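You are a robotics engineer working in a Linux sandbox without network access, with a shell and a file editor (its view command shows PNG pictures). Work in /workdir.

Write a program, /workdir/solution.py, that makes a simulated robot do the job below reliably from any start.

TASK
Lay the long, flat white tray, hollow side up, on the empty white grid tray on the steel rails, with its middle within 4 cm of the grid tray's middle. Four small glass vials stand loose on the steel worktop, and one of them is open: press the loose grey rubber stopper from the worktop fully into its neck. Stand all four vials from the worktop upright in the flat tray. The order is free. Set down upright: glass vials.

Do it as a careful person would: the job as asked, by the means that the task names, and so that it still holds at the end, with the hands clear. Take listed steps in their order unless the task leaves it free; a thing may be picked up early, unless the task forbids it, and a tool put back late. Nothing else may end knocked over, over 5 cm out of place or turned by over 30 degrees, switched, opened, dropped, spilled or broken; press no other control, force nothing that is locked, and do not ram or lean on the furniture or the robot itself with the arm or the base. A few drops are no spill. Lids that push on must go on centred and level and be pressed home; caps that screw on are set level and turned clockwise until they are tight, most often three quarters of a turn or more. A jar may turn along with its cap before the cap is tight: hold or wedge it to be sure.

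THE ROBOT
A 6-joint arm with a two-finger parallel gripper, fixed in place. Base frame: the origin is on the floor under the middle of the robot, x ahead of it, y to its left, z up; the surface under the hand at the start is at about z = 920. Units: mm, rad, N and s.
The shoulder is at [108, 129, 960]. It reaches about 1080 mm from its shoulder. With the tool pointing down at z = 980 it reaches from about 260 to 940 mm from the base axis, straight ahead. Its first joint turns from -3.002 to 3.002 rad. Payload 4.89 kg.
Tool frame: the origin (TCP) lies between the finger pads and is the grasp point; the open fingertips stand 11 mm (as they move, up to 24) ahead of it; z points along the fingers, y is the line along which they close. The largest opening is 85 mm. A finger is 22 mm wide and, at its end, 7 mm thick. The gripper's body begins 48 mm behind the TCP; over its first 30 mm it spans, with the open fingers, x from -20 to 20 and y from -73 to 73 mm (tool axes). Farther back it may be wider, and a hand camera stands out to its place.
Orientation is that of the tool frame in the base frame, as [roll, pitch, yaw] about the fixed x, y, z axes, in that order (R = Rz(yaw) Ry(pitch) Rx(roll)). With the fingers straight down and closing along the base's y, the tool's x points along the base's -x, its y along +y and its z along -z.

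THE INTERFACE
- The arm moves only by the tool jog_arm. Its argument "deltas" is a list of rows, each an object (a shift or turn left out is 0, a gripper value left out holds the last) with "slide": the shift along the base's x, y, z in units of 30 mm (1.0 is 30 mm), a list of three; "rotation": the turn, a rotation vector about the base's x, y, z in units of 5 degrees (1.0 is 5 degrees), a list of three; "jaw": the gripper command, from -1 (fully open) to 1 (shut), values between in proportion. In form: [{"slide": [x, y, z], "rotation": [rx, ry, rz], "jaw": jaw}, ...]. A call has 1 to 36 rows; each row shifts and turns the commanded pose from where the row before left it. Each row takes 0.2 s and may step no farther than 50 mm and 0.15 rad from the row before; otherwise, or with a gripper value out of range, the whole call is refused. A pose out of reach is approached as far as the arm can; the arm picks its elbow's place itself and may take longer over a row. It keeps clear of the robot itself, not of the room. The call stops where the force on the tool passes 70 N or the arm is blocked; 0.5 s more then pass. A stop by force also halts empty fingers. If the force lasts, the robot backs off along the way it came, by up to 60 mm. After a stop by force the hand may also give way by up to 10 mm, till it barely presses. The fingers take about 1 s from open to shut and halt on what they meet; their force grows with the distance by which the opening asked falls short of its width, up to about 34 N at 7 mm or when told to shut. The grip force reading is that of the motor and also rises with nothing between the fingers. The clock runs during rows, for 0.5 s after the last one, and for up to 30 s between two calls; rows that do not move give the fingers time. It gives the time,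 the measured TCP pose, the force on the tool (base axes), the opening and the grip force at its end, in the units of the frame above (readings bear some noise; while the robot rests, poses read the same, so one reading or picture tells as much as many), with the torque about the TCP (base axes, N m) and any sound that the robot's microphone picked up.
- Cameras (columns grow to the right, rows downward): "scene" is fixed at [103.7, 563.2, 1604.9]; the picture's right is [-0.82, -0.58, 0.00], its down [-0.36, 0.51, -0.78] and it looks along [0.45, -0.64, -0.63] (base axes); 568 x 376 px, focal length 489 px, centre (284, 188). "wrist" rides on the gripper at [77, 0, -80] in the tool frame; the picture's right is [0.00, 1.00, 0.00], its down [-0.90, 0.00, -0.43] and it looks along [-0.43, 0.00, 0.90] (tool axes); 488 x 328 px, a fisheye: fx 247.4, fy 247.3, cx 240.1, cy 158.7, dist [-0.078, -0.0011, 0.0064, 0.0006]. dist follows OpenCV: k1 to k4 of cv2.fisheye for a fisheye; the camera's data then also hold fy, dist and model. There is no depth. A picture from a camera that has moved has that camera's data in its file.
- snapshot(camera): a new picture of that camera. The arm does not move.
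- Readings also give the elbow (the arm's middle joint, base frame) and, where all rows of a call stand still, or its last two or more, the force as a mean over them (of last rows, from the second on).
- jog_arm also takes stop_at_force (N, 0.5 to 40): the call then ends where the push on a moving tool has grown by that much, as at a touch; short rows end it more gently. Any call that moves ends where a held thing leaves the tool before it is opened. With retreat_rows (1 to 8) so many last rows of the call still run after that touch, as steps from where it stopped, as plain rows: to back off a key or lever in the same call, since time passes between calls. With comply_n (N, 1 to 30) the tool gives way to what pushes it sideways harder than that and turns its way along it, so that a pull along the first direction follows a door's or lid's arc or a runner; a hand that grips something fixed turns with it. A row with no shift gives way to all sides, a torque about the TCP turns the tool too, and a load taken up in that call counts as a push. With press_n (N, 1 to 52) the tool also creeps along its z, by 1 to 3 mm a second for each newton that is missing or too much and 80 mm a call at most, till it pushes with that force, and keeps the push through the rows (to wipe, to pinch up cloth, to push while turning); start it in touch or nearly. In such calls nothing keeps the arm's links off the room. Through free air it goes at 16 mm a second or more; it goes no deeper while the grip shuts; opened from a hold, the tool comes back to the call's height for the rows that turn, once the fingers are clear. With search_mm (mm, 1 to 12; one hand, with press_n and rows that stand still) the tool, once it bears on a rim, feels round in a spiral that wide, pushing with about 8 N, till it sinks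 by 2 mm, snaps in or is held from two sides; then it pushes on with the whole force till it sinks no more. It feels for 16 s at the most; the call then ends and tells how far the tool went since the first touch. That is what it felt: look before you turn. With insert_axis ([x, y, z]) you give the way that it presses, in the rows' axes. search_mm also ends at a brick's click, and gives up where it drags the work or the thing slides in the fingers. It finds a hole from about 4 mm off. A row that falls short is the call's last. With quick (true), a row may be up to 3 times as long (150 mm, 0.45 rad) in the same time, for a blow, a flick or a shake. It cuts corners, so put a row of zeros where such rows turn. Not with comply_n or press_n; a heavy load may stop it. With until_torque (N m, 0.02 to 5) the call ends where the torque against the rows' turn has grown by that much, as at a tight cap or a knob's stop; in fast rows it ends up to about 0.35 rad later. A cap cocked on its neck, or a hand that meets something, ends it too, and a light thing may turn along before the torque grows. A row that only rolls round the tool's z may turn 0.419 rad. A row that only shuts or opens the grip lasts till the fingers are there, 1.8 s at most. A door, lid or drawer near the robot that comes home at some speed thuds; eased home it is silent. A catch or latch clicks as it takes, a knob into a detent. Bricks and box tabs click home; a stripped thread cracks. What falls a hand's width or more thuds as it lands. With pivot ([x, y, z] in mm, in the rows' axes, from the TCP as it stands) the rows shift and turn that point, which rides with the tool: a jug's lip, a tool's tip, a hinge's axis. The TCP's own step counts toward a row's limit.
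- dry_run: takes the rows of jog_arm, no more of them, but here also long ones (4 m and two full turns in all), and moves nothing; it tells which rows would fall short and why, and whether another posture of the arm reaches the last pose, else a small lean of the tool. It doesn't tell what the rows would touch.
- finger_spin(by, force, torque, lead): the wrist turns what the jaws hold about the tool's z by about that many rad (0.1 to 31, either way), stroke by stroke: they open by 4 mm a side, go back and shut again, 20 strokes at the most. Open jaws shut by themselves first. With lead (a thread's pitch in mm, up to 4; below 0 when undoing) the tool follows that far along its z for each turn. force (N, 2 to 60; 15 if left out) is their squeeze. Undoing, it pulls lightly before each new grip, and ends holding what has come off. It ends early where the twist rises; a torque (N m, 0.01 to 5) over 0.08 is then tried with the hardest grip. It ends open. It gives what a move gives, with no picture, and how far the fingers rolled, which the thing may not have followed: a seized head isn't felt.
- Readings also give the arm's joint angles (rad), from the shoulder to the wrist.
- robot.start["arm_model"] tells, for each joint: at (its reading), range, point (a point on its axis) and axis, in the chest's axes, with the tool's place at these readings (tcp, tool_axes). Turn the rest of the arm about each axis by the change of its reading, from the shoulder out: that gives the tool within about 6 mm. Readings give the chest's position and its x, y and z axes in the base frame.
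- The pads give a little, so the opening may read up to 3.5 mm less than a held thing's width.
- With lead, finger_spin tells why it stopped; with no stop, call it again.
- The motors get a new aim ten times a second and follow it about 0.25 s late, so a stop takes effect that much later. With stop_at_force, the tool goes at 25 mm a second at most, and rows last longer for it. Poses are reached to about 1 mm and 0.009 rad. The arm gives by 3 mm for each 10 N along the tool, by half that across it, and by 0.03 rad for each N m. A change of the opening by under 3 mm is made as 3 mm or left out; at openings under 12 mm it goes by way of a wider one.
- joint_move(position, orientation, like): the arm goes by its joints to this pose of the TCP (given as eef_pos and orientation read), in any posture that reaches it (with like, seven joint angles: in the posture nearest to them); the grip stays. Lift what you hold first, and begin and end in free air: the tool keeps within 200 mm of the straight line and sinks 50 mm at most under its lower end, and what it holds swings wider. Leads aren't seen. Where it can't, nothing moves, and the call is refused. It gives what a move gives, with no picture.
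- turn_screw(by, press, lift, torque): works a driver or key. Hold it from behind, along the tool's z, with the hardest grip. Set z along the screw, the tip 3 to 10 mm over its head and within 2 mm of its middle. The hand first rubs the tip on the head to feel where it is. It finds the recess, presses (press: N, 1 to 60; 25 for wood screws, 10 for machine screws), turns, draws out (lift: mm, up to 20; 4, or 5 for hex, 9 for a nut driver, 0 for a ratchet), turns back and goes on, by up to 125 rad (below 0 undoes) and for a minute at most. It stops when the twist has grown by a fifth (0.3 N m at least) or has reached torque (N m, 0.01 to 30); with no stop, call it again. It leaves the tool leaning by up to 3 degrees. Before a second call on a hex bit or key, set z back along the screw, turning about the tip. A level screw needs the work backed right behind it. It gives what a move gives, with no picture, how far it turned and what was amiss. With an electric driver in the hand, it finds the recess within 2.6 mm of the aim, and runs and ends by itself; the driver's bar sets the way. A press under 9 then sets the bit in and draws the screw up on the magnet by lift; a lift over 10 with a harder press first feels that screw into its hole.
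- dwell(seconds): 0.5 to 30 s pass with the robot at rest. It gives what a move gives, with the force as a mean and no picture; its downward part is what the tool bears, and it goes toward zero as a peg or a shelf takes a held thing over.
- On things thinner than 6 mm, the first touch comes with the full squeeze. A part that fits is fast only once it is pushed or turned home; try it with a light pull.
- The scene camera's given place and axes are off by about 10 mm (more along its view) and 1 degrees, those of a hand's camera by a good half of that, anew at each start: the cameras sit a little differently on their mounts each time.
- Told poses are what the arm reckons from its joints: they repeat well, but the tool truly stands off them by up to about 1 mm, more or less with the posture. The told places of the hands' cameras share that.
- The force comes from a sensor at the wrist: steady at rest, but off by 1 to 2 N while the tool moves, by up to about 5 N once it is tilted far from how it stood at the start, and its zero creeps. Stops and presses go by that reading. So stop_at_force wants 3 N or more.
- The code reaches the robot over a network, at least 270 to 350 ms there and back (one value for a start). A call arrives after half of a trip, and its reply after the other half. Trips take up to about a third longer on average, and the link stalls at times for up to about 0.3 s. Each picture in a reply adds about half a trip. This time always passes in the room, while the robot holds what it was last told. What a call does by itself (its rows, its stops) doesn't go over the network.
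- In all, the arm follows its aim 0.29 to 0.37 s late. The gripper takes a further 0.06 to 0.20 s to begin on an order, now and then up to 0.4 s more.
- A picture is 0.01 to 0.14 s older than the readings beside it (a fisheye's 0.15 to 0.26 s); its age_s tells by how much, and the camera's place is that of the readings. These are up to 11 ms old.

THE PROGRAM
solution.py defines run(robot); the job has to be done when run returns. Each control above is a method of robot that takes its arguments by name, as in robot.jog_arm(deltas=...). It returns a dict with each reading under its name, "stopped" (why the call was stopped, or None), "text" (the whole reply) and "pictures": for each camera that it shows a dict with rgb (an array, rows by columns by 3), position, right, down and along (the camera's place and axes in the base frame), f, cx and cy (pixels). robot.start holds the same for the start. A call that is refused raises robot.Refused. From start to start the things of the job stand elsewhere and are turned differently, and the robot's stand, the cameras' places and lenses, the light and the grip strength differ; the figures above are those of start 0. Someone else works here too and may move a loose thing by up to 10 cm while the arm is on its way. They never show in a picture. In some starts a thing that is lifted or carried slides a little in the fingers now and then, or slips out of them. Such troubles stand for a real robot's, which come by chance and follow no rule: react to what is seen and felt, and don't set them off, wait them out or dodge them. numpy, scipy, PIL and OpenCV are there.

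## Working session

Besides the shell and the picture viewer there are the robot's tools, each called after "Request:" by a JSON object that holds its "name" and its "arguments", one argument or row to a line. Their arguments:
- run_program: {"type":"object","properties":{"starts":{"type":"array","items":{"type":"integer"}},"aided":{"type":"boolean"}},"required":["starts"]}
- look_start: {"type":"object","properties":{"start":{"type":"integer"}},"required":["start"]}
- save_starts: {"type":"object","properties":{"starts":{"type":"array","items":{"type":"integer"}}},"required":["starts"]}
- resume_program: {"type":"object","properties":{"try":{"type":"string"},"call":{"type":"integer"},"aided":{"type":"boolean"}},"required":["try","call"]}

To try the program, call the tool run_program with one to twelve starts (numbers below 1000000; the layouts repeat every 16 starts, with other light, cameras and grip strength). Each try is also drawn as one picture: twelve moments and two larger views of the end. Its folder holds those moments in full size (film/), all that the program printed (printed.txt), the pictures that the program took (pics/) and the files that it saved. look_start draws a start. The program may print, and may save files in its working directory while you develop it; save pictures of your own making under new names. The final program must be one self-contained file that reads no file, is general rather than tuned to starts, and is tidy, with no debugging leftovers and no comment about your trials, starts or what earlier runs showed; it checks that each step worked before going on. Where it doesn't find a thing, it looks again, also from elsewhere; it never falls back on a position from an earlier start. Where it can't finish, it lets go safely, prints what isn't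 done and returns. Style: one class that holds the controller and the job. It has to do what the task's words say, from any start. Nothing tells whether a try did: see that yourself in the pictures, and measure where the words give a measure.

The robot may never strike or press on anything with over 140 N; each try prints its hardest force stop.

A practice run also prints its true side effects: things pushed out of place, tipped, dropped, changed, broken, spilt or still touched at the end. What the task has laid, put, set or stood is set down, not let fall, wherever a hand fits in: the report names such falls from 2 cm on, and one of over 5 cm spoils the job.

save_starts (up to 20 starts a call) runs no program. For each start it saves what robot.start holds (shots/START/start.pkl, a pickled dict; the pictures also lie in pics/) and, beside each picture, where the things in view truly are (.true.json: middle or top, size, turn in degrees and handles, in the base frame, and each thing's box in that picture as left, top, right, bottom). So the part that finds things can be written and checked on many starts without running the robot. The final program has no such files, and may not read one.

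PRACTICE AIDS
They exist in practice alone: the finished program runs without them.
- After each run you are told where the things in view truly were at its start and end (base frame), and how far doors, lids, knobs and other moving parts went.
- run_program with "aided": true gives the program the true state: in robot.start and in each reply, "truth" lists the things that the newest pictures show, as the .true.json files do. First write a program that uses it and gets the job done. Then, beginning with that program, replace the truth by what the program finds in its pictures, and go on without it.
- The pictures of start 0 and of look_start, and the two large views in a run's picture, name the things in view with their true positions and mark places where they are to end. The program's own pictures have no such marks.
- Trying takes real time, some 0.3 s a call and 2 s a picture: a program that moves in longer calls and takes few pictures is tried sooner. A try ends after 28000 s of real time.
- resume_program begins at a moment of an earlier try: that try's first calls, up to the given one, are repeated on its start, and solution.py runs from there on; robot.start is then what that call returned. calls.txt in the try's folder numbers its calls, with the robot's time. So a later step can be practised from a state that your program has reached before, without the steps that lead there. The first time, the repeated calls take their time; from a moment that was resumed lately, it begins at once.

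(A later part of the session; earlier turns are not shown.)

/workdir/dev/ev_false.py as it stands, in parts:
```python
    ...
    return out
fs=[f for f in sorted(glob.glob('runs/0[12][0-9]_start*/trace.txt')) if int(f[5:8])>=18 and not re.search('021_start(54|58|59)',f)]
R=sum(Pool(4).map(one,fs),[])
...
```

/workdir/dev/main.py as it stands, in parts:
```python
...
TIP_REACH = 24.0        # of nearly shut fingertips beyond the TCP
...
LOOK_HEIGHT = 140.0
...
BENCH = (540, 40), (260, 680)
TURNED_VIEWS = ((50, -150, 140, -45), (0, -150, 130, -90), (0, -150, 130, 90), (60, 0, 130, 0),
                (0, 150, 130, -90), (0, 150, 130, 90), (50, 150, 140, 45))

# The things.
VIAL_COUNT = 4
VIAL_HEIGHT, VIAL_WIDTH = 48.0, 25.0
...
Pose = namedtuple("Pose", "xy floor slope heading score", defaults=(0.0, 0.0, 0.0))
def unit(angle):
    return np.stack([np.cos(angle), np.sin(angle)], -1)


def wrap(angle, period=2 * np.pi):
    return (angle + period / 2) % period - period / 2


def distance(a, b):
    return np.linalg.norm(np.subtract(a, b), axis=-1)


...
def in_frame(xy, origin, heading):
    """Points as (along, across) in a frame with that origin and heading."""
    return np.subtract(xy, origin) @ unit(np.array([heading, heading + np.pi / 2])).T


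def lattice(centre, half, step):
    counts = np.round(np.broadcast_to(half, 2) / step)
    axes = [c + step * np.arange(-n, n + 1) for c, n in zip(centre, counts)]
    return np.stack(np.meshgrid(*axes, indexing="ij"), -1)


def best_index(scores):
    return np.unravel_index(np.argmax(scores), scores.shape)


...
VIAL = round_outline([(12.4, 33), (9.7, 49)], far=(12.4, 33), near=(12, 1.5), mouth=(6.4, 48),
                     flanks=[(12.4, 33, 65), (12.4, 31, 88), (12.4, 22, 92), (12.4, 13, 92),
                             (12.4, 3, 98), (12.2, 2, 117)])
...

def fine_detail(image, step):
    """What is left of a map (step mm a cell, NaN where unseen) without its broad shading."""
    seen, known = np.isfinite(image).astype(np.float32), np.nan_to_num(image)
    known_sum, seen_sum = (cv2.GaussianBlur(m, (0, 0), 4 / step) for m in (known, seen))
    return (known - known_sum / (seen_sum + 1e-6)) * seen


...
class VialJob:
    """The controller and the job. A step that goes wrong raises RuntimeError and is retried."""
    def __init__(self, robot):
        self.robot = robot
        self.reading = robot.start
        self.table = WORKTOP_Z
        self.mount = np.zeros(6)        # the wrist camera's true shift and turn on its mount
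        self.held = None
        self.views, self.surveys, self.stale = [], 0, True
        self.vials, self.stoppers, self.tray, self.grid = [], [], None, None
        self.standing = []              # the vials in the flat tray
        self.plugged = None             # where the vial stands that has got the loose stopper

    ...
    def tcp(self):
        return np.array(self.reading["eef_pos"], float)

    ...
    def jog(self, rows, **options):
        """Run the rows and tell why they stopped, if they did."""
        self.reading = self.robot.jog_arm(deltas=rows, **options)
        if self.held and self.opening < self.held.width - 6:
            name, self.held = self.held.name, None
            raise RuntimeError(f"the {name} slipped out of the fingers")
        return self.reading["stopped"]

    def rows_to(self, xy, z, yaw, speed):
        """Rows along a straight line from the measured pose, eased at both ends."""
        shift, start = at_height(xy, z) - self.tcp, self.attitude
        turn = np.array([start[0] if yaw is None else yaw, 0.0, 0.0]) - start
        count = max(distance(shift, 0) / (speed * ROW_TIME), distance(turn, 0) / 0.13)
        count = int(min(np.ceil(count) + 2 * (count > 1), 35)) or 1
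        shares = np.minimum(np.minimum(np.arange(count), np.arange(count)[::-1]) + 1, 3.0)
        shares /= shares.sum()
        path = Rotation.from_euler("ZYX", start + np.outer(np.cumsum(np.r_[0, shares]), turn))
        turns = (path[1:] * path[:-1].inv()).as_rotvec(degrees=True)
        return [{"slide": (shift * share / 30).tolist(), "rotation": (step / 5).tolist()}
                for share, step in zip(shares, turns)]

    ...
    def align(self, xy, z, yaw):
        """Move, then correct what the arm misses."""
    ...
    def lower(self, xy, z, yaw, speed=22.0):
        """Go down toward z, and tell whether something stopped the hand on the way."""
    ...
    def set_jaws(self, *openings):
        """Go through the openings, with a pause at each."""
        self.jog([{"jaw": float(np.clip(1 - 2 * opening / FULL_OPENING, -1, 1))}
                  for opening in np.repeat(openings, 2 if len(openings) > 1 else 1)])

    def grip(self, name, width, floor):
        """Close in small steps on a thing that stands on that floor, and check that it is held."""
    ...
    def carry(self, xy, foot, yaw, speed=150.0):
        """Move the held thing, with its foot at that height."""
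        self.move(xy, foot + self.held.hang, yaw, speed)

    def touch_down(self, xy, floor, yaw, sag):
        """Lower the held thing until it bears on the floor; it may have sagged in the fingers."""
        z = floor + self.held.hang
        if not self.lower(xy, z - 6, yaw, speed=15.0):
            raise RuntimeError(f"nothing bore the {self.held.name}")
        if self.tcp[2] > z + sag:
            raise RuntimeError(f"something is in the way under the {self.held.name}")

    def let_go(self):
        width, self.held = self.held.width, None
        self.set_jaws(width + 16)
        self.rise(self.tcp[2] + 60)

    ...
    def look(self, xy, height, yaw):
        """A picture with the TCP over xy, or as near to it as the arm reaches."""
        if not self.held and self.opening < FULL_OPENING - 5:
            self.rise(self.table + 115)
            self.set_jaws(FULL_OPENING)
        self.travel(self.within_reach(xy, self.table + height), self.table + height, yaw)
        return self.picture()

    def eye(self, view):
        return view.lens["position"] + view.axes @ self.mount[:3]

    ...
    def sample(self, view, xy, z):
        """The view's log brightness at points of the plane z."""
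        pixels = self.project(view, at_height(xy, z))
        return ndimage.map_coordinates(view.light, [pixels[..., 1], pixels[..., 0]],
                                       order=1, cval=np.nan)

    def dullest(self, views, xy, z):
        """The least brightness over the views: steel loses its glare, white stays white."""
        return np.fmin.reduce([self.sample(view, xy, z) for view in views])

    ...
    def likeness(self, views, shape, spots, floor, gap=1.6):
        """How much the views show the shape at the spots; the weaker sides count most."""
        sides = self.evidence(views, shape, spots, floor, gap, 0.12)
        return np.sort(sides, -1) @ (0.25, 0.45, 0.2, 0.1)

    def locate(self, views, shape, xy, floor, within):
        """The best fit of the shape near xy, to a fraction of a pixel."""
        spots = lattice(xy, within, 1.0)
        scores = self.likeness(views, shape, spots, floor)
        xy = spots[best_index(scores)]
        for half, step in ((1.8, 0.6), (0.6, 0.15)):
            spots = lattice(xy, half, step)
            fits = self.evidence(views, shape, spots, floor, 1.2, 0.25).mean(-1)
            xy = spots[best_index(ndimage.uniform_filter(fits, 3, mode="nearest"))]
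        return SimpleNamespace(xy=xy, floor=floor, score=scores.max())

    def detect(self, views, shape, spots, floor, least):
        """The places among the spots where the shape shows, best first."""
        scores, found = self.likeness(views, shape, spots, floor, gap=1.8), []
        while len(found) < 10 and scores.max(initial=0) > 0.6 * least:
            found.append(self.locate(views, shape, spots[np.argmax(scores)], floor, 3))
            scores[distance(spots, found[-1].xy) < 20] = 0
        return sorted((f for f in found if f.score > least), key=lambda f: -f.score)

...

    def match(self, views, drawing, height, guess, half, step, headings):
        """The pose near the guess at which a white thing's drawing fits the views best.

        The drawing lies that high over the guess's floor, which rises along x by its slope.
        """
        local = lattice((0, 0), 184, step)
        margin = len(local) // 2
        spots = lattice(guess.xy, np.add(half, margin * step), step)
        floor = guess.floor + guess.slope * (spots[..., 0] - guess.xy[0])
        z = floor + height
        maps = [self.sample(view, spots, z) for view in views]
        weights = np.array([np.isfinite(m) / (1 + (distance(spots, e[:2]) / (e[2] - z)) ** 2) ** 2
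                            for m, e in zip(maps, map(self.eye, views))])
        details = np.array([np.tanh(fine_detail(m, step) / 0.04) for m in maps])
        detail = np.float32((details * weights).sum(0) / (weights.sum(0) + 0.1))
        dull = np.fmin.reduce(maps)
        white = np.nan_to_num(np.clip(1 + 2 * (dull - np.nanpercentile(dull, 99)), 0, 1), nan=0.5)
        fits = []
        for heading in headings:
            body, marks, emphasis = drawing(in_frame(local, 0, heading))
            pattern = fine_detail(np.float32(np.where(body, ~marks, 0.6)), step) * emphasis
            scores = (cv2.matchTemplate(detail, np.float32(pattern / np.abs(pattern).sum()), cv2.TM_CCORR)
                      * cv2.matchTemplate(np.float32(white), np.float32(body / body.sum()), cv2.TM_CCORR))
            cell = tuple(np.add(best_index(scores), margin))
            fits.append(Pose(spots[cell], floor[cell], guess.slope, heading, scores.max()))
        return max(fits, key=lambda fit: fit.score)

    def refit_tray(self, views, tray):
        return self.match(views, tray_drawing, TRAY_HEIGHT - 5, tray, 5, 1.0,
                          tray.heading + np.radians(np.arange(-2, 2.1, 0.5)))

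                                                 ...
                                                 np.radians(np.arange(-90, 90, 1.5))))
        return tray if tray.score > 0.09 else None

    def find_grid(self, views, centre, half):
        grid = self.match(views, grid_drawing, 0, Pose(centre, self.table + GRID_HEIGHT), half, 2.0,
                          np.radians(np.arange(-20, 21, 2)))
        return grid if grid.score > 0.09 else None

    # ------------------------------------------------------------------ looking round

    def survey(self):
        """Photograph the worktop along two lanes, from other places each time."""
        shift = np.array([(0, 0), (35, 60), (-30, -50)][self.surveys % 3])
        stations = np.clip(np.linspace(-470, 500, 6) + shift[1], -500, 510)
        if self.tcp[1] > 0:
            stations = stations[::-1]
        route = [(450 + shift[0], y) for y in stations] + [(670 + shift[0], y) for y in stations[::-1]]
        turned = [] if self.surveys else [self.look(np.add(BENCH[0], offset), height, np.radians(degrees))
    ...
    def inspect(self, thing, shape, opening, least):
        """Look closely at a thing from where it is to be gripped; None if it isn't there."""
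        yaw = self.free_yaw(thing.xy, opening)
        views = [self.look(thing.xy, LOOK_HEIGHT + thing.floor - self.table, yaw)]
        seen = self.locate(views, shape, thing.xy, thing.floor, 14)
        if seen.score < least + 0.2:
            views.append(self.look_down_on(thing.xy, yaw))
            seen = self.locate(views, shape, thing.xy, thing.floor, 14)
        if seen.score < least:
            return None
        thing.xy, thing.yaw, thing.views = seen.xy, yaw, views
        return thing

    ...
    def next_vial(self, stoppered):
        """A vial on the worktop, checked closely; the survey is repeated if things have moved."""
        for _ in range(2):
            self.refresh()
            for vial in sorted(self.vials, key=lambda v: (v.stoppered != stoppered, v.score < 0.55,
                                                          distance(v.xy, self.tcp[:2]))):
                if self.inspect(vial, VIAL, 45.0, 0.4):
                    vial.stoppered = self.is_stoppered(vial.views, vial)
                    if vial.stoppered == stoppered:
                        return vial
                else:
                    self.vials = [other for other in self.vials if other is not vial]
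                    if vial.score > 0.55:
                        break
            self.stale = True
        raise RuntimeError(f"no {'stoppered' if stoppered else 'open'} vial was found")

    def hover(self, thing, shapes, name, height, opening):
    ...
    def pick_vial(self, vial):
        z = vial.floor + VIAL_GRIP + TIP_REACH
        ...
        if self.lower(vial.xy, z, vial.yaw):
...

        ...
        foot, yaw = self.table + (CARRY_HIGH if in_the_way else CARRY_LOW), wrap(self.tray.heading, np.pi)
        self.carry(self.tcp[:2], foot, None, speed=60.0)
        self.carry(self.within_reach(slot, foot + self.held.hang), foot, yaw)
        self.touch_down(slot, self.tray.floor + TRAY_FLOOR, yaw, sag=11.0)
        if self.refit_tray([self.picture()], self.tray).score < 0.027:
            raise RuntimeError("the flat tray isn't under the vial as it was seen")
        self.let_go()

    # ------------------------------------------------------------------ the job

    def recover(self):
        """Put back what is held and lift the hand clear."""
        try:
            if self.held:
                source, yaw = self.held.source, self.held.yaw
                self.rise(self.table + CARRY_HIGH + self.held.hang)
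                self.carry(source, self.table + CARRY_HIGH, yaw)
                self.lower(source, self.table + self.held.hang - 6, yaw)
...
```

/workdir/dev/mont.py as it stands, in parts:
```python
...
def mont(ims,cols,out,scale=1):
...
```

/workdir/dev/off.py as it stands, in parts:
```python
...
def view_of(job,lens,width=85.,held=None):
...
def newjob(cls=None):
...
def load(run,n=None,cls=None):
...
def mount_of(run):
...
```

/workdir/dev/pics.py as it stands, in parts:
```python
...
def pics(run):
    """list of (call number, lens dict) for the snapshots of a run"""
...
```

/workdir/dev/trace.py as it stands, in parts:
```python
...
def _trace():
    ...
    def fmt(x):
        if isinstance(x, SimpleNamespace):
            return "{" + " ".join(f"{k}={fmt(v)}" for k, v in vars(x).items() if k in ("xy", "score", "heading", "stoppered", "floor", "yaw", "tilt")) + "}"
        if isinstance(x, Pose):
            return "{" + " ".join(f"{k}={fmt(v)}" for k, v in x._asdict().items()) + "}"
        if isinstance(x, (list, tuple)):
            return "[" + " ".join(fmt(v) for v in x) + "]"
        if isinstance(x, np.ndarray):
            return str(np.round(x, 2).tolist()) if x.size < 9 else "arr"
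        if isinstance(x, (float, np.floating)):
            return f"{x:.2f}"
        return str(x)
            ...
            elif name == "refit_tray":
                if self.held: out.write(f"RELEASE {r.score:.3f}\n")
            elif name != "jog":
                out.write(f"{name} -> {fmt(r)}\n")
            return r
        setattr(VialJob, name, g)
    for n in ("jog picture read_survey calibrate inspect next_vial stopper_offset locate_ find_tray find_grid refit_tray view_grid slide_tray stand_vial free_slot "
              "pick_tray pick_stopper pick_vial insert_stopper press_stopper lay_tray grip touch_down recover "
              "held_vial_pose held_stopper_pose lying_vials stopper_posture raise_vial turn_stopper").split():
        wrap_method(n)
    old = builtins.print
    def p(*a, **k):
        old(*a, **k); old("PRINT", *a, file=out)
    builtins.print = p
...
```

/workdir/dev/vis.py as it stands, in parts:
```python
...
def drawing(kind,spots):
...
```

```bash
cd /workdir; grep -B8 -A2 "g19.4" runs/027_start166/trace.txt | cut -c1-170 | head -24; sed -i "s/if int(f\[5:8\])>=18 and/if int(f[5:8])>=18 and f[5:8]!='020' and/" dev/ev_false.py; python dev/ev_false.py
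```

```text
  #179 t425 [591.2, 604.7, 1003.9] att[90.0, 0.0, -0.0] F[0.2, 0.3, 0.4] M[-0.04, 0.05, 0.03] w45.1 g0.0   
  #180 picture
    locate n1 w2 d[-0.4, -0.3] s0.66
  #181 t430 [591.4, 604.5, 956.1] att[90.0, 0.0, -0.0] F[0.1, 0.4, 0.5] M[-0.05, 0.04, 0.03] w45.1 g0.1 {'stop_at_force': 4.0}  
  #182 t434 [591.5, 604.6, 956.4] att[90.0, 0.0, 0.0] F[0.1, 0.3, 1.0] M[-0.03, 0.04, 0.02] w23.3 g31.7   
grip -> None
pick_vial -> None
  #183 t436 [590.9, 604.2, 1021.6] att[90.0, -0.0, -0.0] F[0.2, -0.1, -0.1] M[0.02, 0.05, 0.01] w23.3 g31.8   
  #184 t443 [796.3, -123.6, 1021.9] att[1.0, 0.0, -0.0] F[0.0, 0.2, 0.0] M[-0.02, 0.03, 0.04] w21.5 g19.4   
  #185 t447 [796.5, -124.3, 991.6] att[1.0, 0.0, 0.0] F[0.0, 0.1, 0.8] M[-0.03, 0.01, 0.03] w21.5 g19.8 {'stop_at_force': 4.0} stopped in row 14: the force on the tool ch
  #186 t449 [796.4, -124.3, 991.6] att[0.0, 0.0, 0.0] F[-0.1, 0.5, 1.4] M[-0.03, 0.06, 0.04] w21.5 g19.9 {'stop_at_force': 4.0} stopped in row 4: the force on the tool ch
314
true by margin
True 2 0.57 0.21 0.36 0.71 True 019_start44 [601.0, -497.0]
True 2 0.64 0.24 0.41 0.84 True 019_start41 [431.0, -310.0]
True 1 0.64 0.24 0.41 0.72 True 019_start49 [551.0, -444.0]
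True 1 0.71 0.29 0.42 0.72 True 021_start56 [649.0, -401.0]
True 2 0.65 0.22 0.43 0.84 True 018_start41 [431.0, -310.0]
True 1 0.62 0.19 0.43 0.73 True 019_start44 [481.0, -509.0]
True 1 0.64 0.2 0.44 -0.41 False 021_start52 [448.0, 349.0]
True 1 0.69 0.24 0.45 0.73 True 018_start40 [650.0, -402.0]
True 1 0.59 0.13 0.45 0.74 True 018_start43 [549.0, -318.0]
True 1 0.65 0.19 0.46 0.72 True 021_start60 [601.0, -497.0]
false
False 1 0.61 0.44 0.18 0.39 False 027_start59 [662.0, -266.0]
False 2 0.53 0.4 0.13 0.36 True 027_start59 [665.0, -235.0]
False 2 0.45 0.32 0.13 0.12 False 027_start59 [662.0, -262.0]
False 2 0.42 0.31 0.11 0.12 False 027_start59 [664.0, -263.0]
False 1 0.63 0.53 0.1 0.31 True 027_start185 [663.0, -149.0]
False 2 0.41 0.35 0.06 0.41 False 027_start59 [642.0, -174.0]
False 2 0.44 0.38 0.06 0.43 False 027_start59 [644.0, -174.0]
False 1 0.57 0.54 0.04 0.55 False 027_start59 [662.0, -243.0]
False 2 0.44 0.41 0.03 0.34 False 027_start185 [606.0, -589.0]
False 2 0.53 0.5 0.02 0.29 False 027_start59 [664.0, -257.0]
False 2 0.42 0.45 -0.03 0.36 True 027_start185 [611.0, -584.0]
False 2 0.39 0.42 -0.03 0.33 False 027_start185 [608.0, -586.0]
False 2 0.4 0.46 -0.06 0.27 False 027_start185 [606.0, -592.0]
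False 2 0.39 0.45 -0.06 0.32 False 027_start185 [607.0, -592.0]
```

```bash
cd /workdir; cp dev/main.py dev/main_v4.py; cat > /tmp/ly2.py <<'E'
import sys; sys.path.insert(0,'/workdir/dev')
from off import *
from mont import mont
import cv2
from main import *
ims=[]
for run,xy,h,k0 in (('runs/027_start59',(537,-340),np.arctan2(-19,-12),120),('runs/027_start185',(556,-306),np.radians(-108),142)):
    job,V=load(run); job.mount=mount_of(run)
    loc=lattice((0,0),40,0.2); sp=xy+loc[...,:1]*unit(h)+loc[...,1:]*unit(h+np.pi/2)
    tot=0;wt=0
    for k,v in V.items():
        if k<k0: continue
        e=job.eye(v)
        if distance(e[:2],xy)>0.9*(e[2]-920): continue
        m=job.sample(v,sp,932.)
        w=np.isfinite(m)/(1+(distance(e[:2],xy)/(e[2]-932))**2)**2
        tot=tot+w*np.tanh(fine_detail(m,0.2)/0.04); wt=wt+w
    im=np.uint8(127+127*tot/(wt+.1)).T.copy(); im=cv2.cvtColor(im,8)
    for g in range(0,401,50): im[g,::4]=(0,0,255); im[::4,g]=(0,0,255)
    ims.append(im)
mont(ims,2,'/tmp/m.png',1.4)
E
python /tmp/ly2.py
```

```text
(no output)
```

View /tmp/m.png

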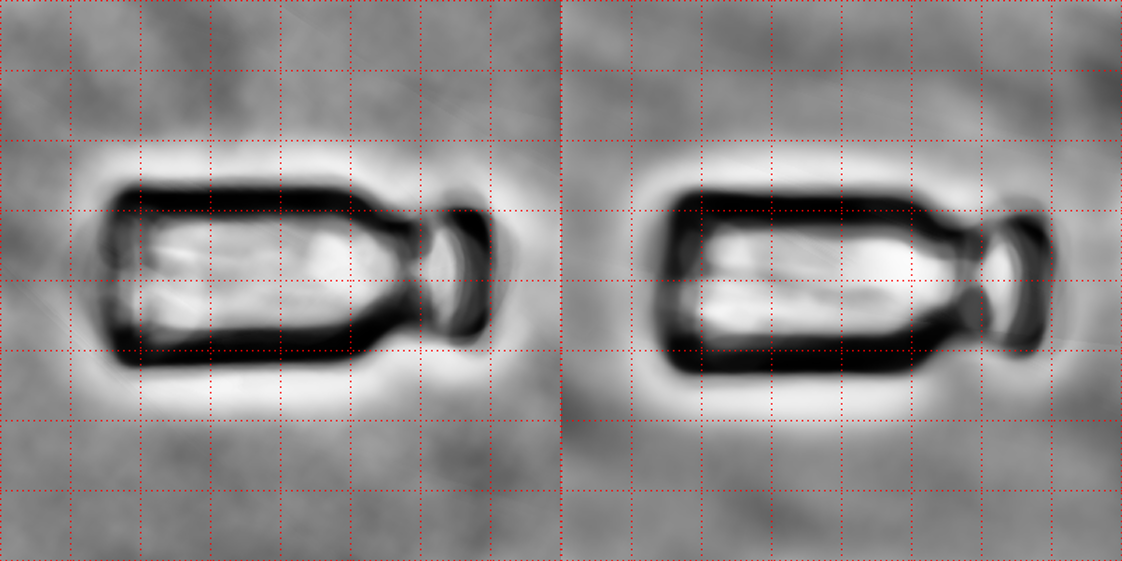

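```bash
cd /workdir; cat > /tmp/ed.py <<'E'
p='dev/main.py'; s=open(p).read()
def rep(a,b,n=1):
    global s
    assert s.count(a)==n,(a,s.count(a)); s=s.replace(a,b)
rep('''def fine_detail(image''','''def lying_vial_drawing(spots):
    """Masks of a vial that lies with its stopper toward +x: only its dark outline shows."""
    along, across = spots[..., 0], np.abs(spots[..., 1])
    radius = np.interp(along, (11, 17, 21, 23), (12.8, 8, 8, 9.7))
    depth = np.minimum(radius - across, 27 - np.abs(along - 2))
    outline = (depth > 0) & (depth < 4.5)
    return outline, outline, 1.0


def fine_detail(image''')
rep('''        self.held = None
        self.views''','''        self.lean = 0.0                 # the pitch from straight down that moves aim for
        self.held = None
        self.views''')
rep('''        if self.held and self.opening < self.held.width - 6:
            name, self.held = self.held.name, None
            raise RuntimeError(f"the {name} slipped out of the fingers")
''','''        if self.held and self.opening < self.held.width - 5:
            slipped, self.held = self.held, None
            self.set_jaws(0.0)
            if self.opening > 4:
                self.held, slipped.width = slipped, self.opening
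                raise RuntimeError(f"the {slipped.name} slid down in the fingers")
            raise RuntimeError(f"the {slipped.name} slipped out of the fingers")
''')
rep("else yaw, 0.0, 0.0]) - start","else yaw, self.lean, 0.0]) - start")
rep('''        width, self.held = self.held.width, None
        self.set_jaws(width + 16)''','''        width, self.held = self.held.width, None
        self.set_jaws(max(width + 16, 35.0))''')
rep('''        """The best fit of the shape near xy, to a fraction of a pixel."""''',
    '''        """The best fit of the shape near xy, and its lead over the fits all round it."""''')
rep('''        return SimpleNamespace(xy=xy, floor=floor, score=scores.max())
''','''        around = xy + np.multiply.outer((10, 14), unit(np.arange(48) * np.pi / 24))
        return SimpleNamespace(xy=xy, floor=floor, score=scores.max(),
                               lead=scores.max() - self.likeness(views, shape, around, floor).max())
''')
rep('''(f for f in found if f.score > least)''','''(f for f in found if f.score > least and f.lead > 0.2)''')
rep('''        if seen.score < least + 0.2:
''','''        if seen.score < least + 0.2 or seen.lead < 0.35:
''')
rep('''        if seen.score < least:
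            return None''','''        if seen.score < least or seen.lead < 0.26:
            return None''')
rep('''    def match(self, views, drawing, height, guess, half, step, headings):
        """The pose near the guess at which a white thing's drawing fits the views best.

        The drawing lies that high over the guess's floor, which rises along x by its slope.
        """
        local = lattice((0, 0), 184, step)
''','''    def match(self, views, drawing, height, guess, half, step, headings, size=184, is_white=True):
        """The pose near the guess at which a thing's drawing fits the views best.

        The drawing lies that high over the guess's floor, which rises along x by its slope.
        """
        local = lattice((0, 0), size, step)
''')
rep('''            scores = (cv2.matchTemplate(detail, np.float32(pattern / np.abs(pattern).sum()), cv2.TM_CCORR)
                      * cv2.matchTemplate(np.float32(white), np.float32(body / body.sum()), cv2.TM_CCORR))
''','''            scores = cv2.matchTemplate(detail, np.float32(pattern / np.abs(pattern).sum()), cv2.TM_CCORR)
            if is_white:
                scores *= cv2.matchTemplate(np.float32(white), np.float32(body / body.sum()), cv2.TM_CCORR)
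''')
rep('''    # ------------------------------------------------------------------ looking round
''','''    def find_lying_vial(self, views, centre, half):
        vial, headings = Pose(centre, self.table), np.radians(np.arange(-180, 180, 6))
        for half, step in ((half, 2.0), (3, 0.5)):
            vial = self.match(views, lying_vial_drawing, VIAL_WIDTH / 2, vial, half, step, headings, 40, False)
            headings = vial.heading + np.radians(np.arange(-6, 6.1, 1.5))
        return vial if vial.score > 0.0 else None

    # ------------------------------------------------------------------ looking round
''')
open(p,'w').write(s)
E
python /tmp/ed.py
cat > dev/ev_lying.py <<'E'
import sys; sys.path.insert(0,'/workdir/dev')
from off import *
from main import *
import glob,time
from multiprocessing import Pool
def surveys(run):
    pk=[];out=[]
    for l in open(run+'/trace.txt'):
        m=re.match(r'\s+#(\d+) picture',l)
        if m: pk.append(int(m.group(1)))
        if l.startswith('SURVEY'):
            g=re.search(r'grid \{xy=(\[[^\]]*\])',l)
            out.append((pk[-12:],np.array(eval(g.group(1)))))
    return out
def one(run):
    P=pics(run); job=newjob(); job.mount=mount_of(run); out=[]
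    for ks,g in surveys(run)[:4]:
        V=[view_of(job,P[k]) for k in ks]; t=time.time()
        lo=np.array([g[0]-500,g[1]-440]); hi=np.array([g[0]-150,g[1]+760])
        f=job.find_lying_vial(V,(lo+hi)/2,(hi-lo)/2)
        out.append(f"{run[5:]} {ks[0]} {f.xy.round()} rel {(f.xy-g).round()} h {np.degrees(f.heading):.0f} s {f.score:.2f} {time.time()-t:.1f}s")
    return out
if __name__=='__main__':
    for o in Pool(2).map(one,sys.argv[1:]): print('\n'.join(o))
E
python dev/ev_lying.py runs/027_start{59,185,131,140,158,162,166,173,188,198,54,58} runs/018_start37
```

```text
027_start59 17 [664. 286.] rel [-152.  462.] h -87 s 0.29 0.3s
027_start59 121 [ 536. -340.] rel [-280. -164.] h -123 s 0.42 0.3s
027_start59 161 [ 536. -340.] rel [-280. -164.] h -123 s 0.41 0.3s
027_start59 262 [ 536. -340.] rel [-280. -164.] h -124 s 0.42 0.3s
027_start185 17 [664. 344.] rel [-152.  420.] h -90 s 0.30 0.3s
027_start185 143 [ 556. -306.] rel [-260. -230.] h -108 s 0.42 0.3s
027_start185 234 [ 556. -306.] rel [-260. -230.] h -108 s 0.40 0.3s
027_start185 265 [ 556. -306.] rel [-260. -230.] h -108 s 0.40 0.3s
027_start131 17 [710. 116.] rel [-156.  292.] h -87 s 0.27 0.4s
027_start131 152 [712. 236.] rel [-154.  412.] h -90 s 0.29 0.3s
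027_start140 17 [ 662. -318.] rel [-204. -192.] h -92 s 0.23 0.3s
027_start158 17 [710. 110.] rel [-156.  236.] h 87 s 0.30 0.3s
027_start162 17 [ 661. -320.] rel [-155. -194.] h -90 s 0.32 0.3s
027_start166 17 [650.  69.] rel [-266.  195.] h -90 s 0.26 0.3s
027_start173 17 [664. 320.] rel [-152.  446.] h -87 s 0.29 0.3s
027_start188 17 [710. 328.] rel [-156.  454.] h -87 s 0.31 0.3s
027_start188 107 [ 712. -228.] rel [-154. -102.] h 90 s 0.33 0.3s
027_start198 17 [757. 262.] rel [-159.  388.] h -95 s 0.22 0.3s
027_start54 17 [758. 170.] rel [-158.  296.] h -86 s 0.25 0.3s
027_start58 17 [ 664. -277.] rel [-152. -101.] h 90 s 0.33 0.3s
018_start37 17 [759.   2.] rel [-157.  178.] h 86 s 0.23 0.3s
018_start37 101 [742. -50.] rel [-174.  126.] h 83 s 0.24 0.3s
018_start37 148 [757. 173.] rel [-159.  349.] h 86 s 0.24 0.3s
018_start37 272 [759. 144.] rel [-157.  320.] h 86 s 0.25 0.3s
```

```bash
cd /workdir; cat > /tmp/ed.py <<'E'
p='dev/main.py'; s=open(p).read()
def rep(a,b,n=1):
    global s
    assert s.count(a)==n,(a,s.count(a)); s=s.replace(a,b)
a=s.index("    def match(self"); b=s.index("    def refit_tray")
s=s[:a]+'''    def line_map(self, views, spots, z, step):
        """The fine detail that the views show on the plane z; steep views count most."""
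        maps = [self.sample(view, spots, z) for view in views]
        weights = np.array([np.isfinite(m) / (1 + (distance(spots, e[:2]) / (e[2] - z)) ** 2) ** 2
                            for m, e in zip(maps, map(self.eye, views))])
        details = np.array([np.tanh(fine_detail(m, step) / 0.04) for m in maps])
        return np.float32((details * weights).sum(0) / (weights.sum(0) + 0.1))

    def match(self, views, drawing, height, guess, half, step, headings):
        """The pose near the guess at which a white thing's drawing fits the views best.

        The drawing lies that high over the guess's floor, which rises along x by its slope.
        """
        local = lattice((0, 0), 184, step)
        margin = len(local) // 2
        spots = lattice(guess.xy, np.add(half, margin * step), step)
        floor = guess.floor + guess.slope * (spots[..., 0] - guess.xy[0])
        detail, dull = self.line_map(views, spots, floor + height, step), self.dullest(views, spots, floor + height)
        white = np.nan_to_num(np.clip(1 + 2 * (dull - np.nanpercentile(dull, 99)), 0, 1), nan=0.5)
        fits = []
        for heading in headings:
            body, marks, emphasis = drawing(in_frame(local, 0, heading))
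            pattern = fine_detail(np.float32(np.where(body, ~marks, 0.6)), step) * emphasis
            scores = (cv2.matchTemplate(detail, np.float32(pattern / np.abs(pattern).sum()), cv2.TM_CCORR)
                      * cv2.matchTemplate(np.float32(white), np.float32(body / body.sum()), cv2.TM_CCORR))
            cell = tuple(np.add(best_index(scores), margin))
            fits.append(Pose(spots[cell], floor[cell], guess.slope, heading, scores.max()))
        return max(fits, key=lambda fit: fit.score)

'''+s[b:]
a=s.index("    def find_lying_vial(self"); b=s.index("    # ------------------------------------------------------------------ looking round")
s=s[:a]+'''    def find_lying_vial(self, views, centre, half):
        """The best fit of a lying vial's outline; other lines close by count against it."""
        headings = np.radians(np.arange(-180, 180, 6))
        for half, step in ((half, 2.0), (3, 0.5)):
            local, spots = lattice((0, 0), 36, step), lattice(centre, np.add(half, 36), step)
            detail, fits = self.line_map(views, spots, self.table + VIAL_WIDTH / 2, step), []
            for heading in headings:
                pattern = -fine_detail(np.float32(lying_vial_outline(in_frame(local, 0, heading))), step)
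                scores = cv2.matchTemplate(detail, pattern, cv2.TM_CCOEFF_NORMED)
                cell = tuple(np.add(best_index(scores), len(local) // 2))
                fits.append(Pose(spots[cell], self.table, 0.0, heading, scores.max()))
            vial = max(fits, key=lambda fit: fit.score)
            centre, headings = vial.xy, vial.heading + np.radians(np.arange(-6, 6.1, 1.5))
        return vial if vial.score > 0.0 else None

'''+s[b:]
a=s.index("def lying_vial_drawing"); b=s.index("def fine_detail")
s=s[:a]+'''def lying_vial_outline(spots):
    """A mask of the dark band round a vial that lies with its stopper toward +x."""
    along, across = spots[..., 0], np.abs(spots[..., 1])
    radius = np.interp(along, (11, 17, 21, 23), (12.8, 8, 8, 9.7))
    depth = np.minimum(radius - across, 27 - np.abs(along - 2))
    return (depth > 0) & (depth < 4.5)


'''+s[b:]
open(p,'w').write(s)
E
python /tmp/ed.py;python dev/ev_lying.py runs/027_start{59,185,131,140,158,162,166,173,188,198,54,58} runs/018_start37
```

```text
027_start59 17 [526. 280.] rel [-290.  456.] h -108 s 0.32 0.3s
027_start59 121 [ 536. -340.] rel [-280. -164.] h -123 s 0.62 0.3s
027_start59 161 [ 536. -340.] rel [-280. -164.] h -123 s 0.62 0.3s
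027_start59 262 [ 536. -340.] rel [-280. -164.] h -124 s 0.64 0.3s
027_start185 17 [664. 344.] rel [-152.  420.] h -90 s 0.33 0.3s
027_start185 143 [ 556. -306.] rel [-260. -230.] h -108 s 0.61 0.3s
027_start185 234 [ 556. -306.] rel [-260. -230.] h -108 s 0.61 0.3s
027_start185 265 [ 556. -306.] rel [-260. -230.] h -108 s 0.62 0.3s
027_start131 17 [544. 273.] rel [-322.  449.] h -101 s 0.31 0.3s
027_start131 152 [544. 274.] rel [-322.  450.] h -110 s 0.36 0.3s
027_start140 17 [644. -72.] rel [-222.   54.] h 83 s 0.35 0.3s
027_start158 17 [579. 126.] rel [-287.  252.] h -93 s 0.34 0.3s
027_start162 17 [ 662. -373.] rel [-154. -247.] h 90 s 0.33 0.3s
027_start166 17 [ 662. -128.] rel [-254.   -2.] h -10 s 0.35 0.3s
027_start173 17 [514. 232.] rel [-302.  358.] h 132 s 0.34 0.3s
027_start188 17 [643. -73.] rel [-223.   53.] h 81 s 0.35 0.3s
027_start188 107 [712. 225.] rel [-154.  351.] h 87 s 0.33 0.3s
027_start198 17 [ 663. -127.] rel [-253.   -1.] h -8 s 0.34 0.3s
027_start54 17 [ 663. -127.] rel [-253.   -1.] h -8 s 0.33 0.3s
027_start58 17 [513. 220.] rel [-303.  396.] h 34 s 0.32 0.3s
018_start37 17 [632. 296.] rel [-284.  472.] h -82 s 0.31 0.3s
018_start37 101 [701. -70.] rel [-215.  106.] h 65 s 0.31 0.3s
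018_start37 148 [644. 311.] rel [-272.  487.] h 9 s 0.33 0.3s
018_start37 272 [606. 186.] rel [-310.  362.] h -95 s 0.27 0.3s
```

```bash
cd /workdir; cat > /tmp/ed.py <<'E'
p='dev/main.py'; s=open(p).read()
def rep(a,b,n=1):
    global s
    assert s.count(a)==n,(a,s.count(a)); s=s.replace(a,b)
rep("return vial if vial.score > 0.0 else None","return vial if vial.score > 0.44 else None")
rep('''                        break
            self.stale = True
''','''                        break
            if stoppered and not self.vials:
                self.raise_fallen_vial()
            self.stale = True
''')
rep('''    # ------------------------------------------------------------------ the job
''','''    def raise_fallen_vial(self):
        """Stand up a vial that lies on the otherwise empty worktop, if the survey shows one."""
        vial = self.find_lying_vial(self.views, *BENCH)
        if vial:
            place = np.clip(vial.xy, *OPEN_WORKTOP)
            self.shift_lying_vial(vial.xy, place, ahead=-5.0, lean=0.0)
            self.shift_lying_vial(place, place, ahead=8.0, lean=np.pi / 4)

    def shift_lying_vial(self, xy, place, ahead, lean):
        """Take it with the hand leaning over its stopper; set it down leaning the other way."""
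        vial = self.find_lying_vial([self.look(xy, LOOK_HEIGHT, yaw) for yaw in (-0.8, 0.8)], xy, 30)
        if not vial:
            raise RuntimeError("the fallen vial isn't where it was seen")
        xy, yaw = vial.xy + ahead * unit(vial.heading), wrap(vial.heading, np.pi)
        self.set_jaws(45.0)
        self.lean = np.copysign(lean, np.cos(vial.heading))
        self.align(xy, self.table + 65, yaw)
        if self.lower(xy, self.table + TIP_REACH + 3.5, yaw):
            raise RuntimeError("something stopped the fingers over the fallen vial")
        self.grip("vial", VIAL_WIDTH, self.table)
        self.carry(xy, self.table + 32, yaw, speed=50.0)
        self.lean = -self.lean
        self.carry(place, self.table + 32, 0.0)
        self.touch_down(place, self.table, 0.0, sag=14.0)
        self.let_go()
        self.lean = 0.0

    # ------------------------------------------------------------------ the job
''')
rep('''        self.stale = True

    def attempt''','''        self.lean, self.stale = 0.0, True

    def attempt''')
rep('''                (0, 150, 130, -90), (0, 150, 130, 90), (50, 150, 140, 45))
''','''                (0, 150, 130, -90), (0, 150, 130, 90), (50, 150, 140, 45))
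OPEN_WORKTOP = (520, -280), (580, 280)      # corners of the area where the hand has room to lean
''')
open(p,'w').write(s)
E
python /tmp/ed.py
sed -i 's/lying_vials stopper_posture raise_vial turn_stopper/find_lying_vial raise_fallen_vial shift_lying_vial/' dev/trace.py
sed -i 's/s{r.score:.2f}\\n")$/s{r.score:.2f} l{r.lead:.2f}\\n")/' dev/trace.py; tail -4 dev/trace.py
sed -i 's/"yaw", "tilt")/"yaw", "lead")/' dev/trace.py
cat > dev/exp_lying.py <<'E'


# ---- experiment: lay the last vial down on purpose, then let the job's own code stand it up (bounded)
CYCLES = 2
def _truth(job):
    t = job.robot.snapshot(camera="wrist").get("truth", [])
    _OUT.write(f"  #x picture\nTRUTH {[(x.get('name'), x.get('middle')) for x in t if 'vial' in str(x.get('name')) and x.get('middle', [0, 0, 999])[2] < 960]}\n")

def _lay_down(job, vial, to, heading):
    s = 1.0 if np.cos(heading) > 0 else -1.0
    t = job.table
    home = np.clip(vial.xy, *OPEN_WORKTOP)
    job.pick_vial(vial)
    job.carry(job.tcp[:2], t + 20, None, speed=50.0); job.carry(home, t + 20, 0.0)
    job.touch_down(home, t, 0.0, sag=12.0); job.let_go()
    job.set_jaws(45.0)
    job.lean = -s * np.pi / 4
    xy = home - (s * 14.7, 0)
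    job.align(xy, t + 90, 0.0)
    if job.lower(xy, t + 32, 0.0):
        raise RuntimeError("EXP touch while leaning")
    job.grip("vial", VIAL_WIDTH, t)
    job.carry(xy, t + 30, 0.0, speed=50.0)
    job.lean = -job.lean
    job.carry(xy, t + 30, 0.0)
    job.held.hang = 27.0
    job.touch_down(xy, t, 0.0, sag=10.0); job.let_go(); job.lean = 0.0
    xy = xy - (s * 13, 0)
    job.align(xy, t + 65, 0.0); job.lower(xy, t + 27.5, 0.0); job.grip("vial", VIAL_WIDTH, t)
    yaw = wrap(heading, np.pi)
    job.carry(xy, t + 30, 0.0, speed=50.0); job.carry(to, t + 30, yaw)
    job.touch_down(to, t, yaw, sag=10.0); job.let_go()

def run(robot):
    job = VialJob(robot)
    rng = np.random.default_rng(int(robot.start["pictures"]["wrist"]["rgb"].sum()))
    job.attempt(job.stopper_vial, 3)
    global VIAL_COUNT
    VIAL_COUNT = 3
    job.attempt(job.fill_tray, 4)
    VIAL_COUNT = 4
    for n in range(CYCLES):
        try:
            vial = job.next_vial(True)
            to = job.grid.xy + (rng.uniform(-400, -195), rng.uniform(-330, 700))
            heading = rng.uniform(-np.pi / 2, np.pi / 2) + np.pi * n
            print("LAY", (to - job.grid.xy).round(), round(np.degrees(wrap(heading))))
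            _lay_down(job, vial, to, heading)
            job.survey()
            job.raise_fallen_vial()
            place = np.clip(to, *OPEN_WORKTOP)
            views = [job.look(place, LOOK_HEIGHT, 0.0)]
            found = job.locate(views, VIAL, place, job.table, 30)
            found.stoppered = True
            print("RAISED", (found.xy - place).round(), round(found.score, 2))
            job.vials = [found]
        except (RuntimeError, robot.Refused) as e:
            print("EXP trouble:", e)
            job.recover()
    job.attempt(job.fill_tray, 3)
    print("standing", len(job.standing))
E
sed -i 's/lo=np.array.*/lo,hi=np.subtract(*BENCH),np.add(*BENCH)/' dev/ev_lying.py; sed -i 's/        f=job.find_lying_vial(V,(lo+hi)\/2,(hi-lo)\/2)/        f=job.find_lying_vial(V,*BENCH) or Pose(np.zeros(2),0)/' dev/ev_lying.py
python dev/ev_lying.py runs/027_start{59,185,131,140,158,162,166,173,188,198,54,58} runs/018_start{37,41,44,28,46,47,48} | grep -v "s 0.00"
cat dev/main.py dev/trace.py dev/exp_lying.py > solution.py; python -c "import solution"
```

```text
    if within != 3:
        _OUT.write(f"    locate n{len(views)} w{within} d{np.round(r.xy - xy, 1).tolist()} s{r.score:.2f} l{r.lead:.2f}\n")
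    return r
VialJob.locate = _loc
027_start59 121 [ 536. -340.] rel [-280. -164.] h -123 s 0.62 0.7s
027_start59 161 [ 536. -340.] rel [-280. -164.] h -123 s 0.62 0.7s
027_start59 262 [ 536. -340.] rel [-280. -164.] h -124 s 0.64 0.7s
027_start185 143 [ 556. -306.] rel [-260. -230.] h -108 s 0.61 0.7s
027_start185 234 [ 556. -306.] rel [-260. -230.] h -108 s 0.61 0.7s
027_start185 265 [ 556. -306.] rel [-260. -230.] h -108 s 0.62 0.7s
```

Request:
{"name": "run_program", "arguments": {
  "starts": [54,58],
  "aided": true
}}

```text
start 54: the program ran to its end; ended at 967 s after 404 calls; force stops 0; side effects: none; picture: runs/028_start54/film.png
truly, at the start (base frame, mm): flat white tray middle [521.0, 78.0, 929.0], turned 175.0 degrees; central grid tray top top [916.0, -126.0, 948.0], turned -90.0 degrees; glass vial middle [591.0, 605.0, 944.0], turned 48.0 degrees; flat tray well top [521.0, 78.0, 925.0], turned 175.0 degrees; stoppered vial middle [650.0, -125.0, 944.0], turned -90.0 degrees; stoppered vial middle [530.0, -135.0, 944.0], turned -90.0 degrees; stoppered vial middle [630.0, 485.0, 944.0], turned -90.0 degrees; rubber stopper middle [520.0, 200.0, 925.0], turned -90.0 degrees; rubber stopper middle [630.0, 485.0, 966.0], turned -90.0 degrees
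truly, at the end (base frame, mm): flat white tray middle [907.0, -125.0, 957.0], turned 180.0 degrees; central grid tray top top [916.0, -126.0, 948.0], turned -90.0 degrees; glass vial middle [796.0, -125.0, 977.0], turned -37.0 degrees; flat tray well top [907.0, -125.0, 953.0], turned 180.0 degrees; stoppered vial middle [907.0, -124.0, 977.0], turned -68.0 degrees; stoppered vial middle [871.0, -124.0, 977.0], turned -61.0 degrees; stoppered vial middle [833.0, -123.0, 977.0], turned -170.0 degrees; rubber stopper middle [871.0, -124.0, 999.0], turned -61.0 degrees; rubber stopper middle [833.0, -123.0, 999.0], turned -170.0 degrees; rubber stopper middle [907.0, -124.0, 999.0], turned -68.0 degrees; rubber stopper middle [796.0, -125.0, 999.0], turned -129.0 degrees; central grid tray middle [916.0, -126.0, 934.0], turned -90.0 degrees
truly, parts that move: lane stop peg slides from 0 (shut) to 25 (open) mm: 0 at the start, 0 to 0 on the way, 0 at the end; doser plunger slides from 0 (shut) to 20 (open) mm: -0 at the start, -0 to -0 on the way, -0 at the end; infeed switch turns from 0 (shut) to 60 (open) degrees: 0 at the start, 0 to 0 on the way, 0 at the end; main switch turns from 0 (shut) to 60 (open) degrees: 60 at the start, 60 to 60 on the way, 60 at the end; outfeed switch turns from 0 (shut) to 60 (open) degrees: 0 at the start, 0 to 0 on the way, 0 at the end; fill button slides from 0 (shut) to 4 (open) mm: -0 at the start, -0 to -0 on the way, -0 at the end; turntable switch turns from 0 (shut) to 60 (open) degrees: 0 at the start, 0 to 0 on the way, 0 at the end; reset button slides from 0 (shut) to 4 (open) mm: -0 at the start, -0 to -0 on the way, -0 at the end
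LAY [-228.  469.] -45
RAISED [16.  1.] 0.72
LAY [-392. -115.] -123
RAISED [-19.  -3.] 0.75
standing 4

start 58: the program ran to its end; ended at 881 s after 410 calls; force stops 0; side effects: none; picture: runs/028_start58/film.png
truly, at the start (base frame, mm): flat white tray middle [457.0, -163.0, 929.0], turned 170.0 degrees; central grid tray top top [816.0, -176.0, 948.0], turned -90.0 degrees; glass vial middle [503.0, 213.0, 944.0], turned 115.0 degrees; flat tray well top [457.0, -163.0, 925.0], turned 170.0 degrees; stoppered vial middle [550.0, -285.0, 944.0], turned -90.0 degrees; stoppered vial middle [430.0, -295.0, 944.0], turned -90.0 degrees; stoppered vial middle [530.0, 325.0, 944.0], turned -90.0 degrees; rubber stopper middle [530.0, 325.0, 966.0], turned -90.0 degrees; rubber stopper middle [420.0, 150.0, 925.0], turned -90.0 degrees; doser plunger middle [575.0, 700.0, 1138.0], slid to -0.0 (shut 0.0, open 20.0); lane stop peg middle [720.0, 305.0, 928.0], slid to 0.0 (shut 0.0, open 25.0)
truly, at the end (base frame, mm): flat white tray middle [816.0, -176.0, 957.0], turned -180.0 degrees; central grid tray top top [816.0, -176.0, 948.0], turned -90.0 degrees; glass vial middle [800.0, -175.0, 977.0], turned 67.0 degrees; flat tray well top [816.0, -176.0, 953.0], turned -180.0 degrees; stoppered vial middle [873.0, -175.0, 977.0], turned -40.0 degrees; stoppered vial middle [836.0, -175.0, 977.0], turned -21.0 degrees; stoppered vial middle [762.0, -175.0, 977.0], turned 157.0 degrees; rubber stopper middle [800.0, -175.0, 999.0], turned -133.0 degrees; rubber stopper middle [836.0, -175.0, 999.0], turned -21.0 degrees; rubber stopper middle [762.0, -175.0, 999.0], turned 157.0 degrees; rubber stopper middle [873.0, -175.0, 999.0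], turned -40.0 degrees; central grid tray middle [816.0, -176.0, 934.0], turned -90.0 degrees
truly, parts that move: doser plunger slides from 0 (shut) to 20 (open) mm: -0 at the start, -0 to -0 on the way, -0 at the end; lane stop peg slides from 0 (shut) to 25 (open) mm: 0 at the start, 0 to 0 on the way, 0 at the end; digital scale tare button slides from 0 (shut) to 2 (open) mm: -0 at the start, -0 to -0 on the way, -0 at the end; infeed switch turns from 0 (shut) to 60 (open) degrees: 0 at the start, 0 to 0 on the way, 0 at the end; main switch turns from 0 (shut) to 60 (open) degrees: 60 at the start, 60 to 60 on the way, 60 at the end; outfeed switch turns from 0 (shut) to 60 (open) degrees: 0 at the start, 0 to 0 on the way, 0 at the end; fill button slides from 0 (shut) to 4 (open) mm: -0 at the start, -0 to -0 on the way, -0 at the end; turntable switch turns from 0 (shut) to 60 (open) degrees: 0 at the start, 0 to 0 on the way, 0 at the end
LAY [-360.  184.] 37
RAISED [16.  4.] 0.74
LAY [-231.  367.] -160
RAISED [-15.  -2.] 0.76
standing 4
```

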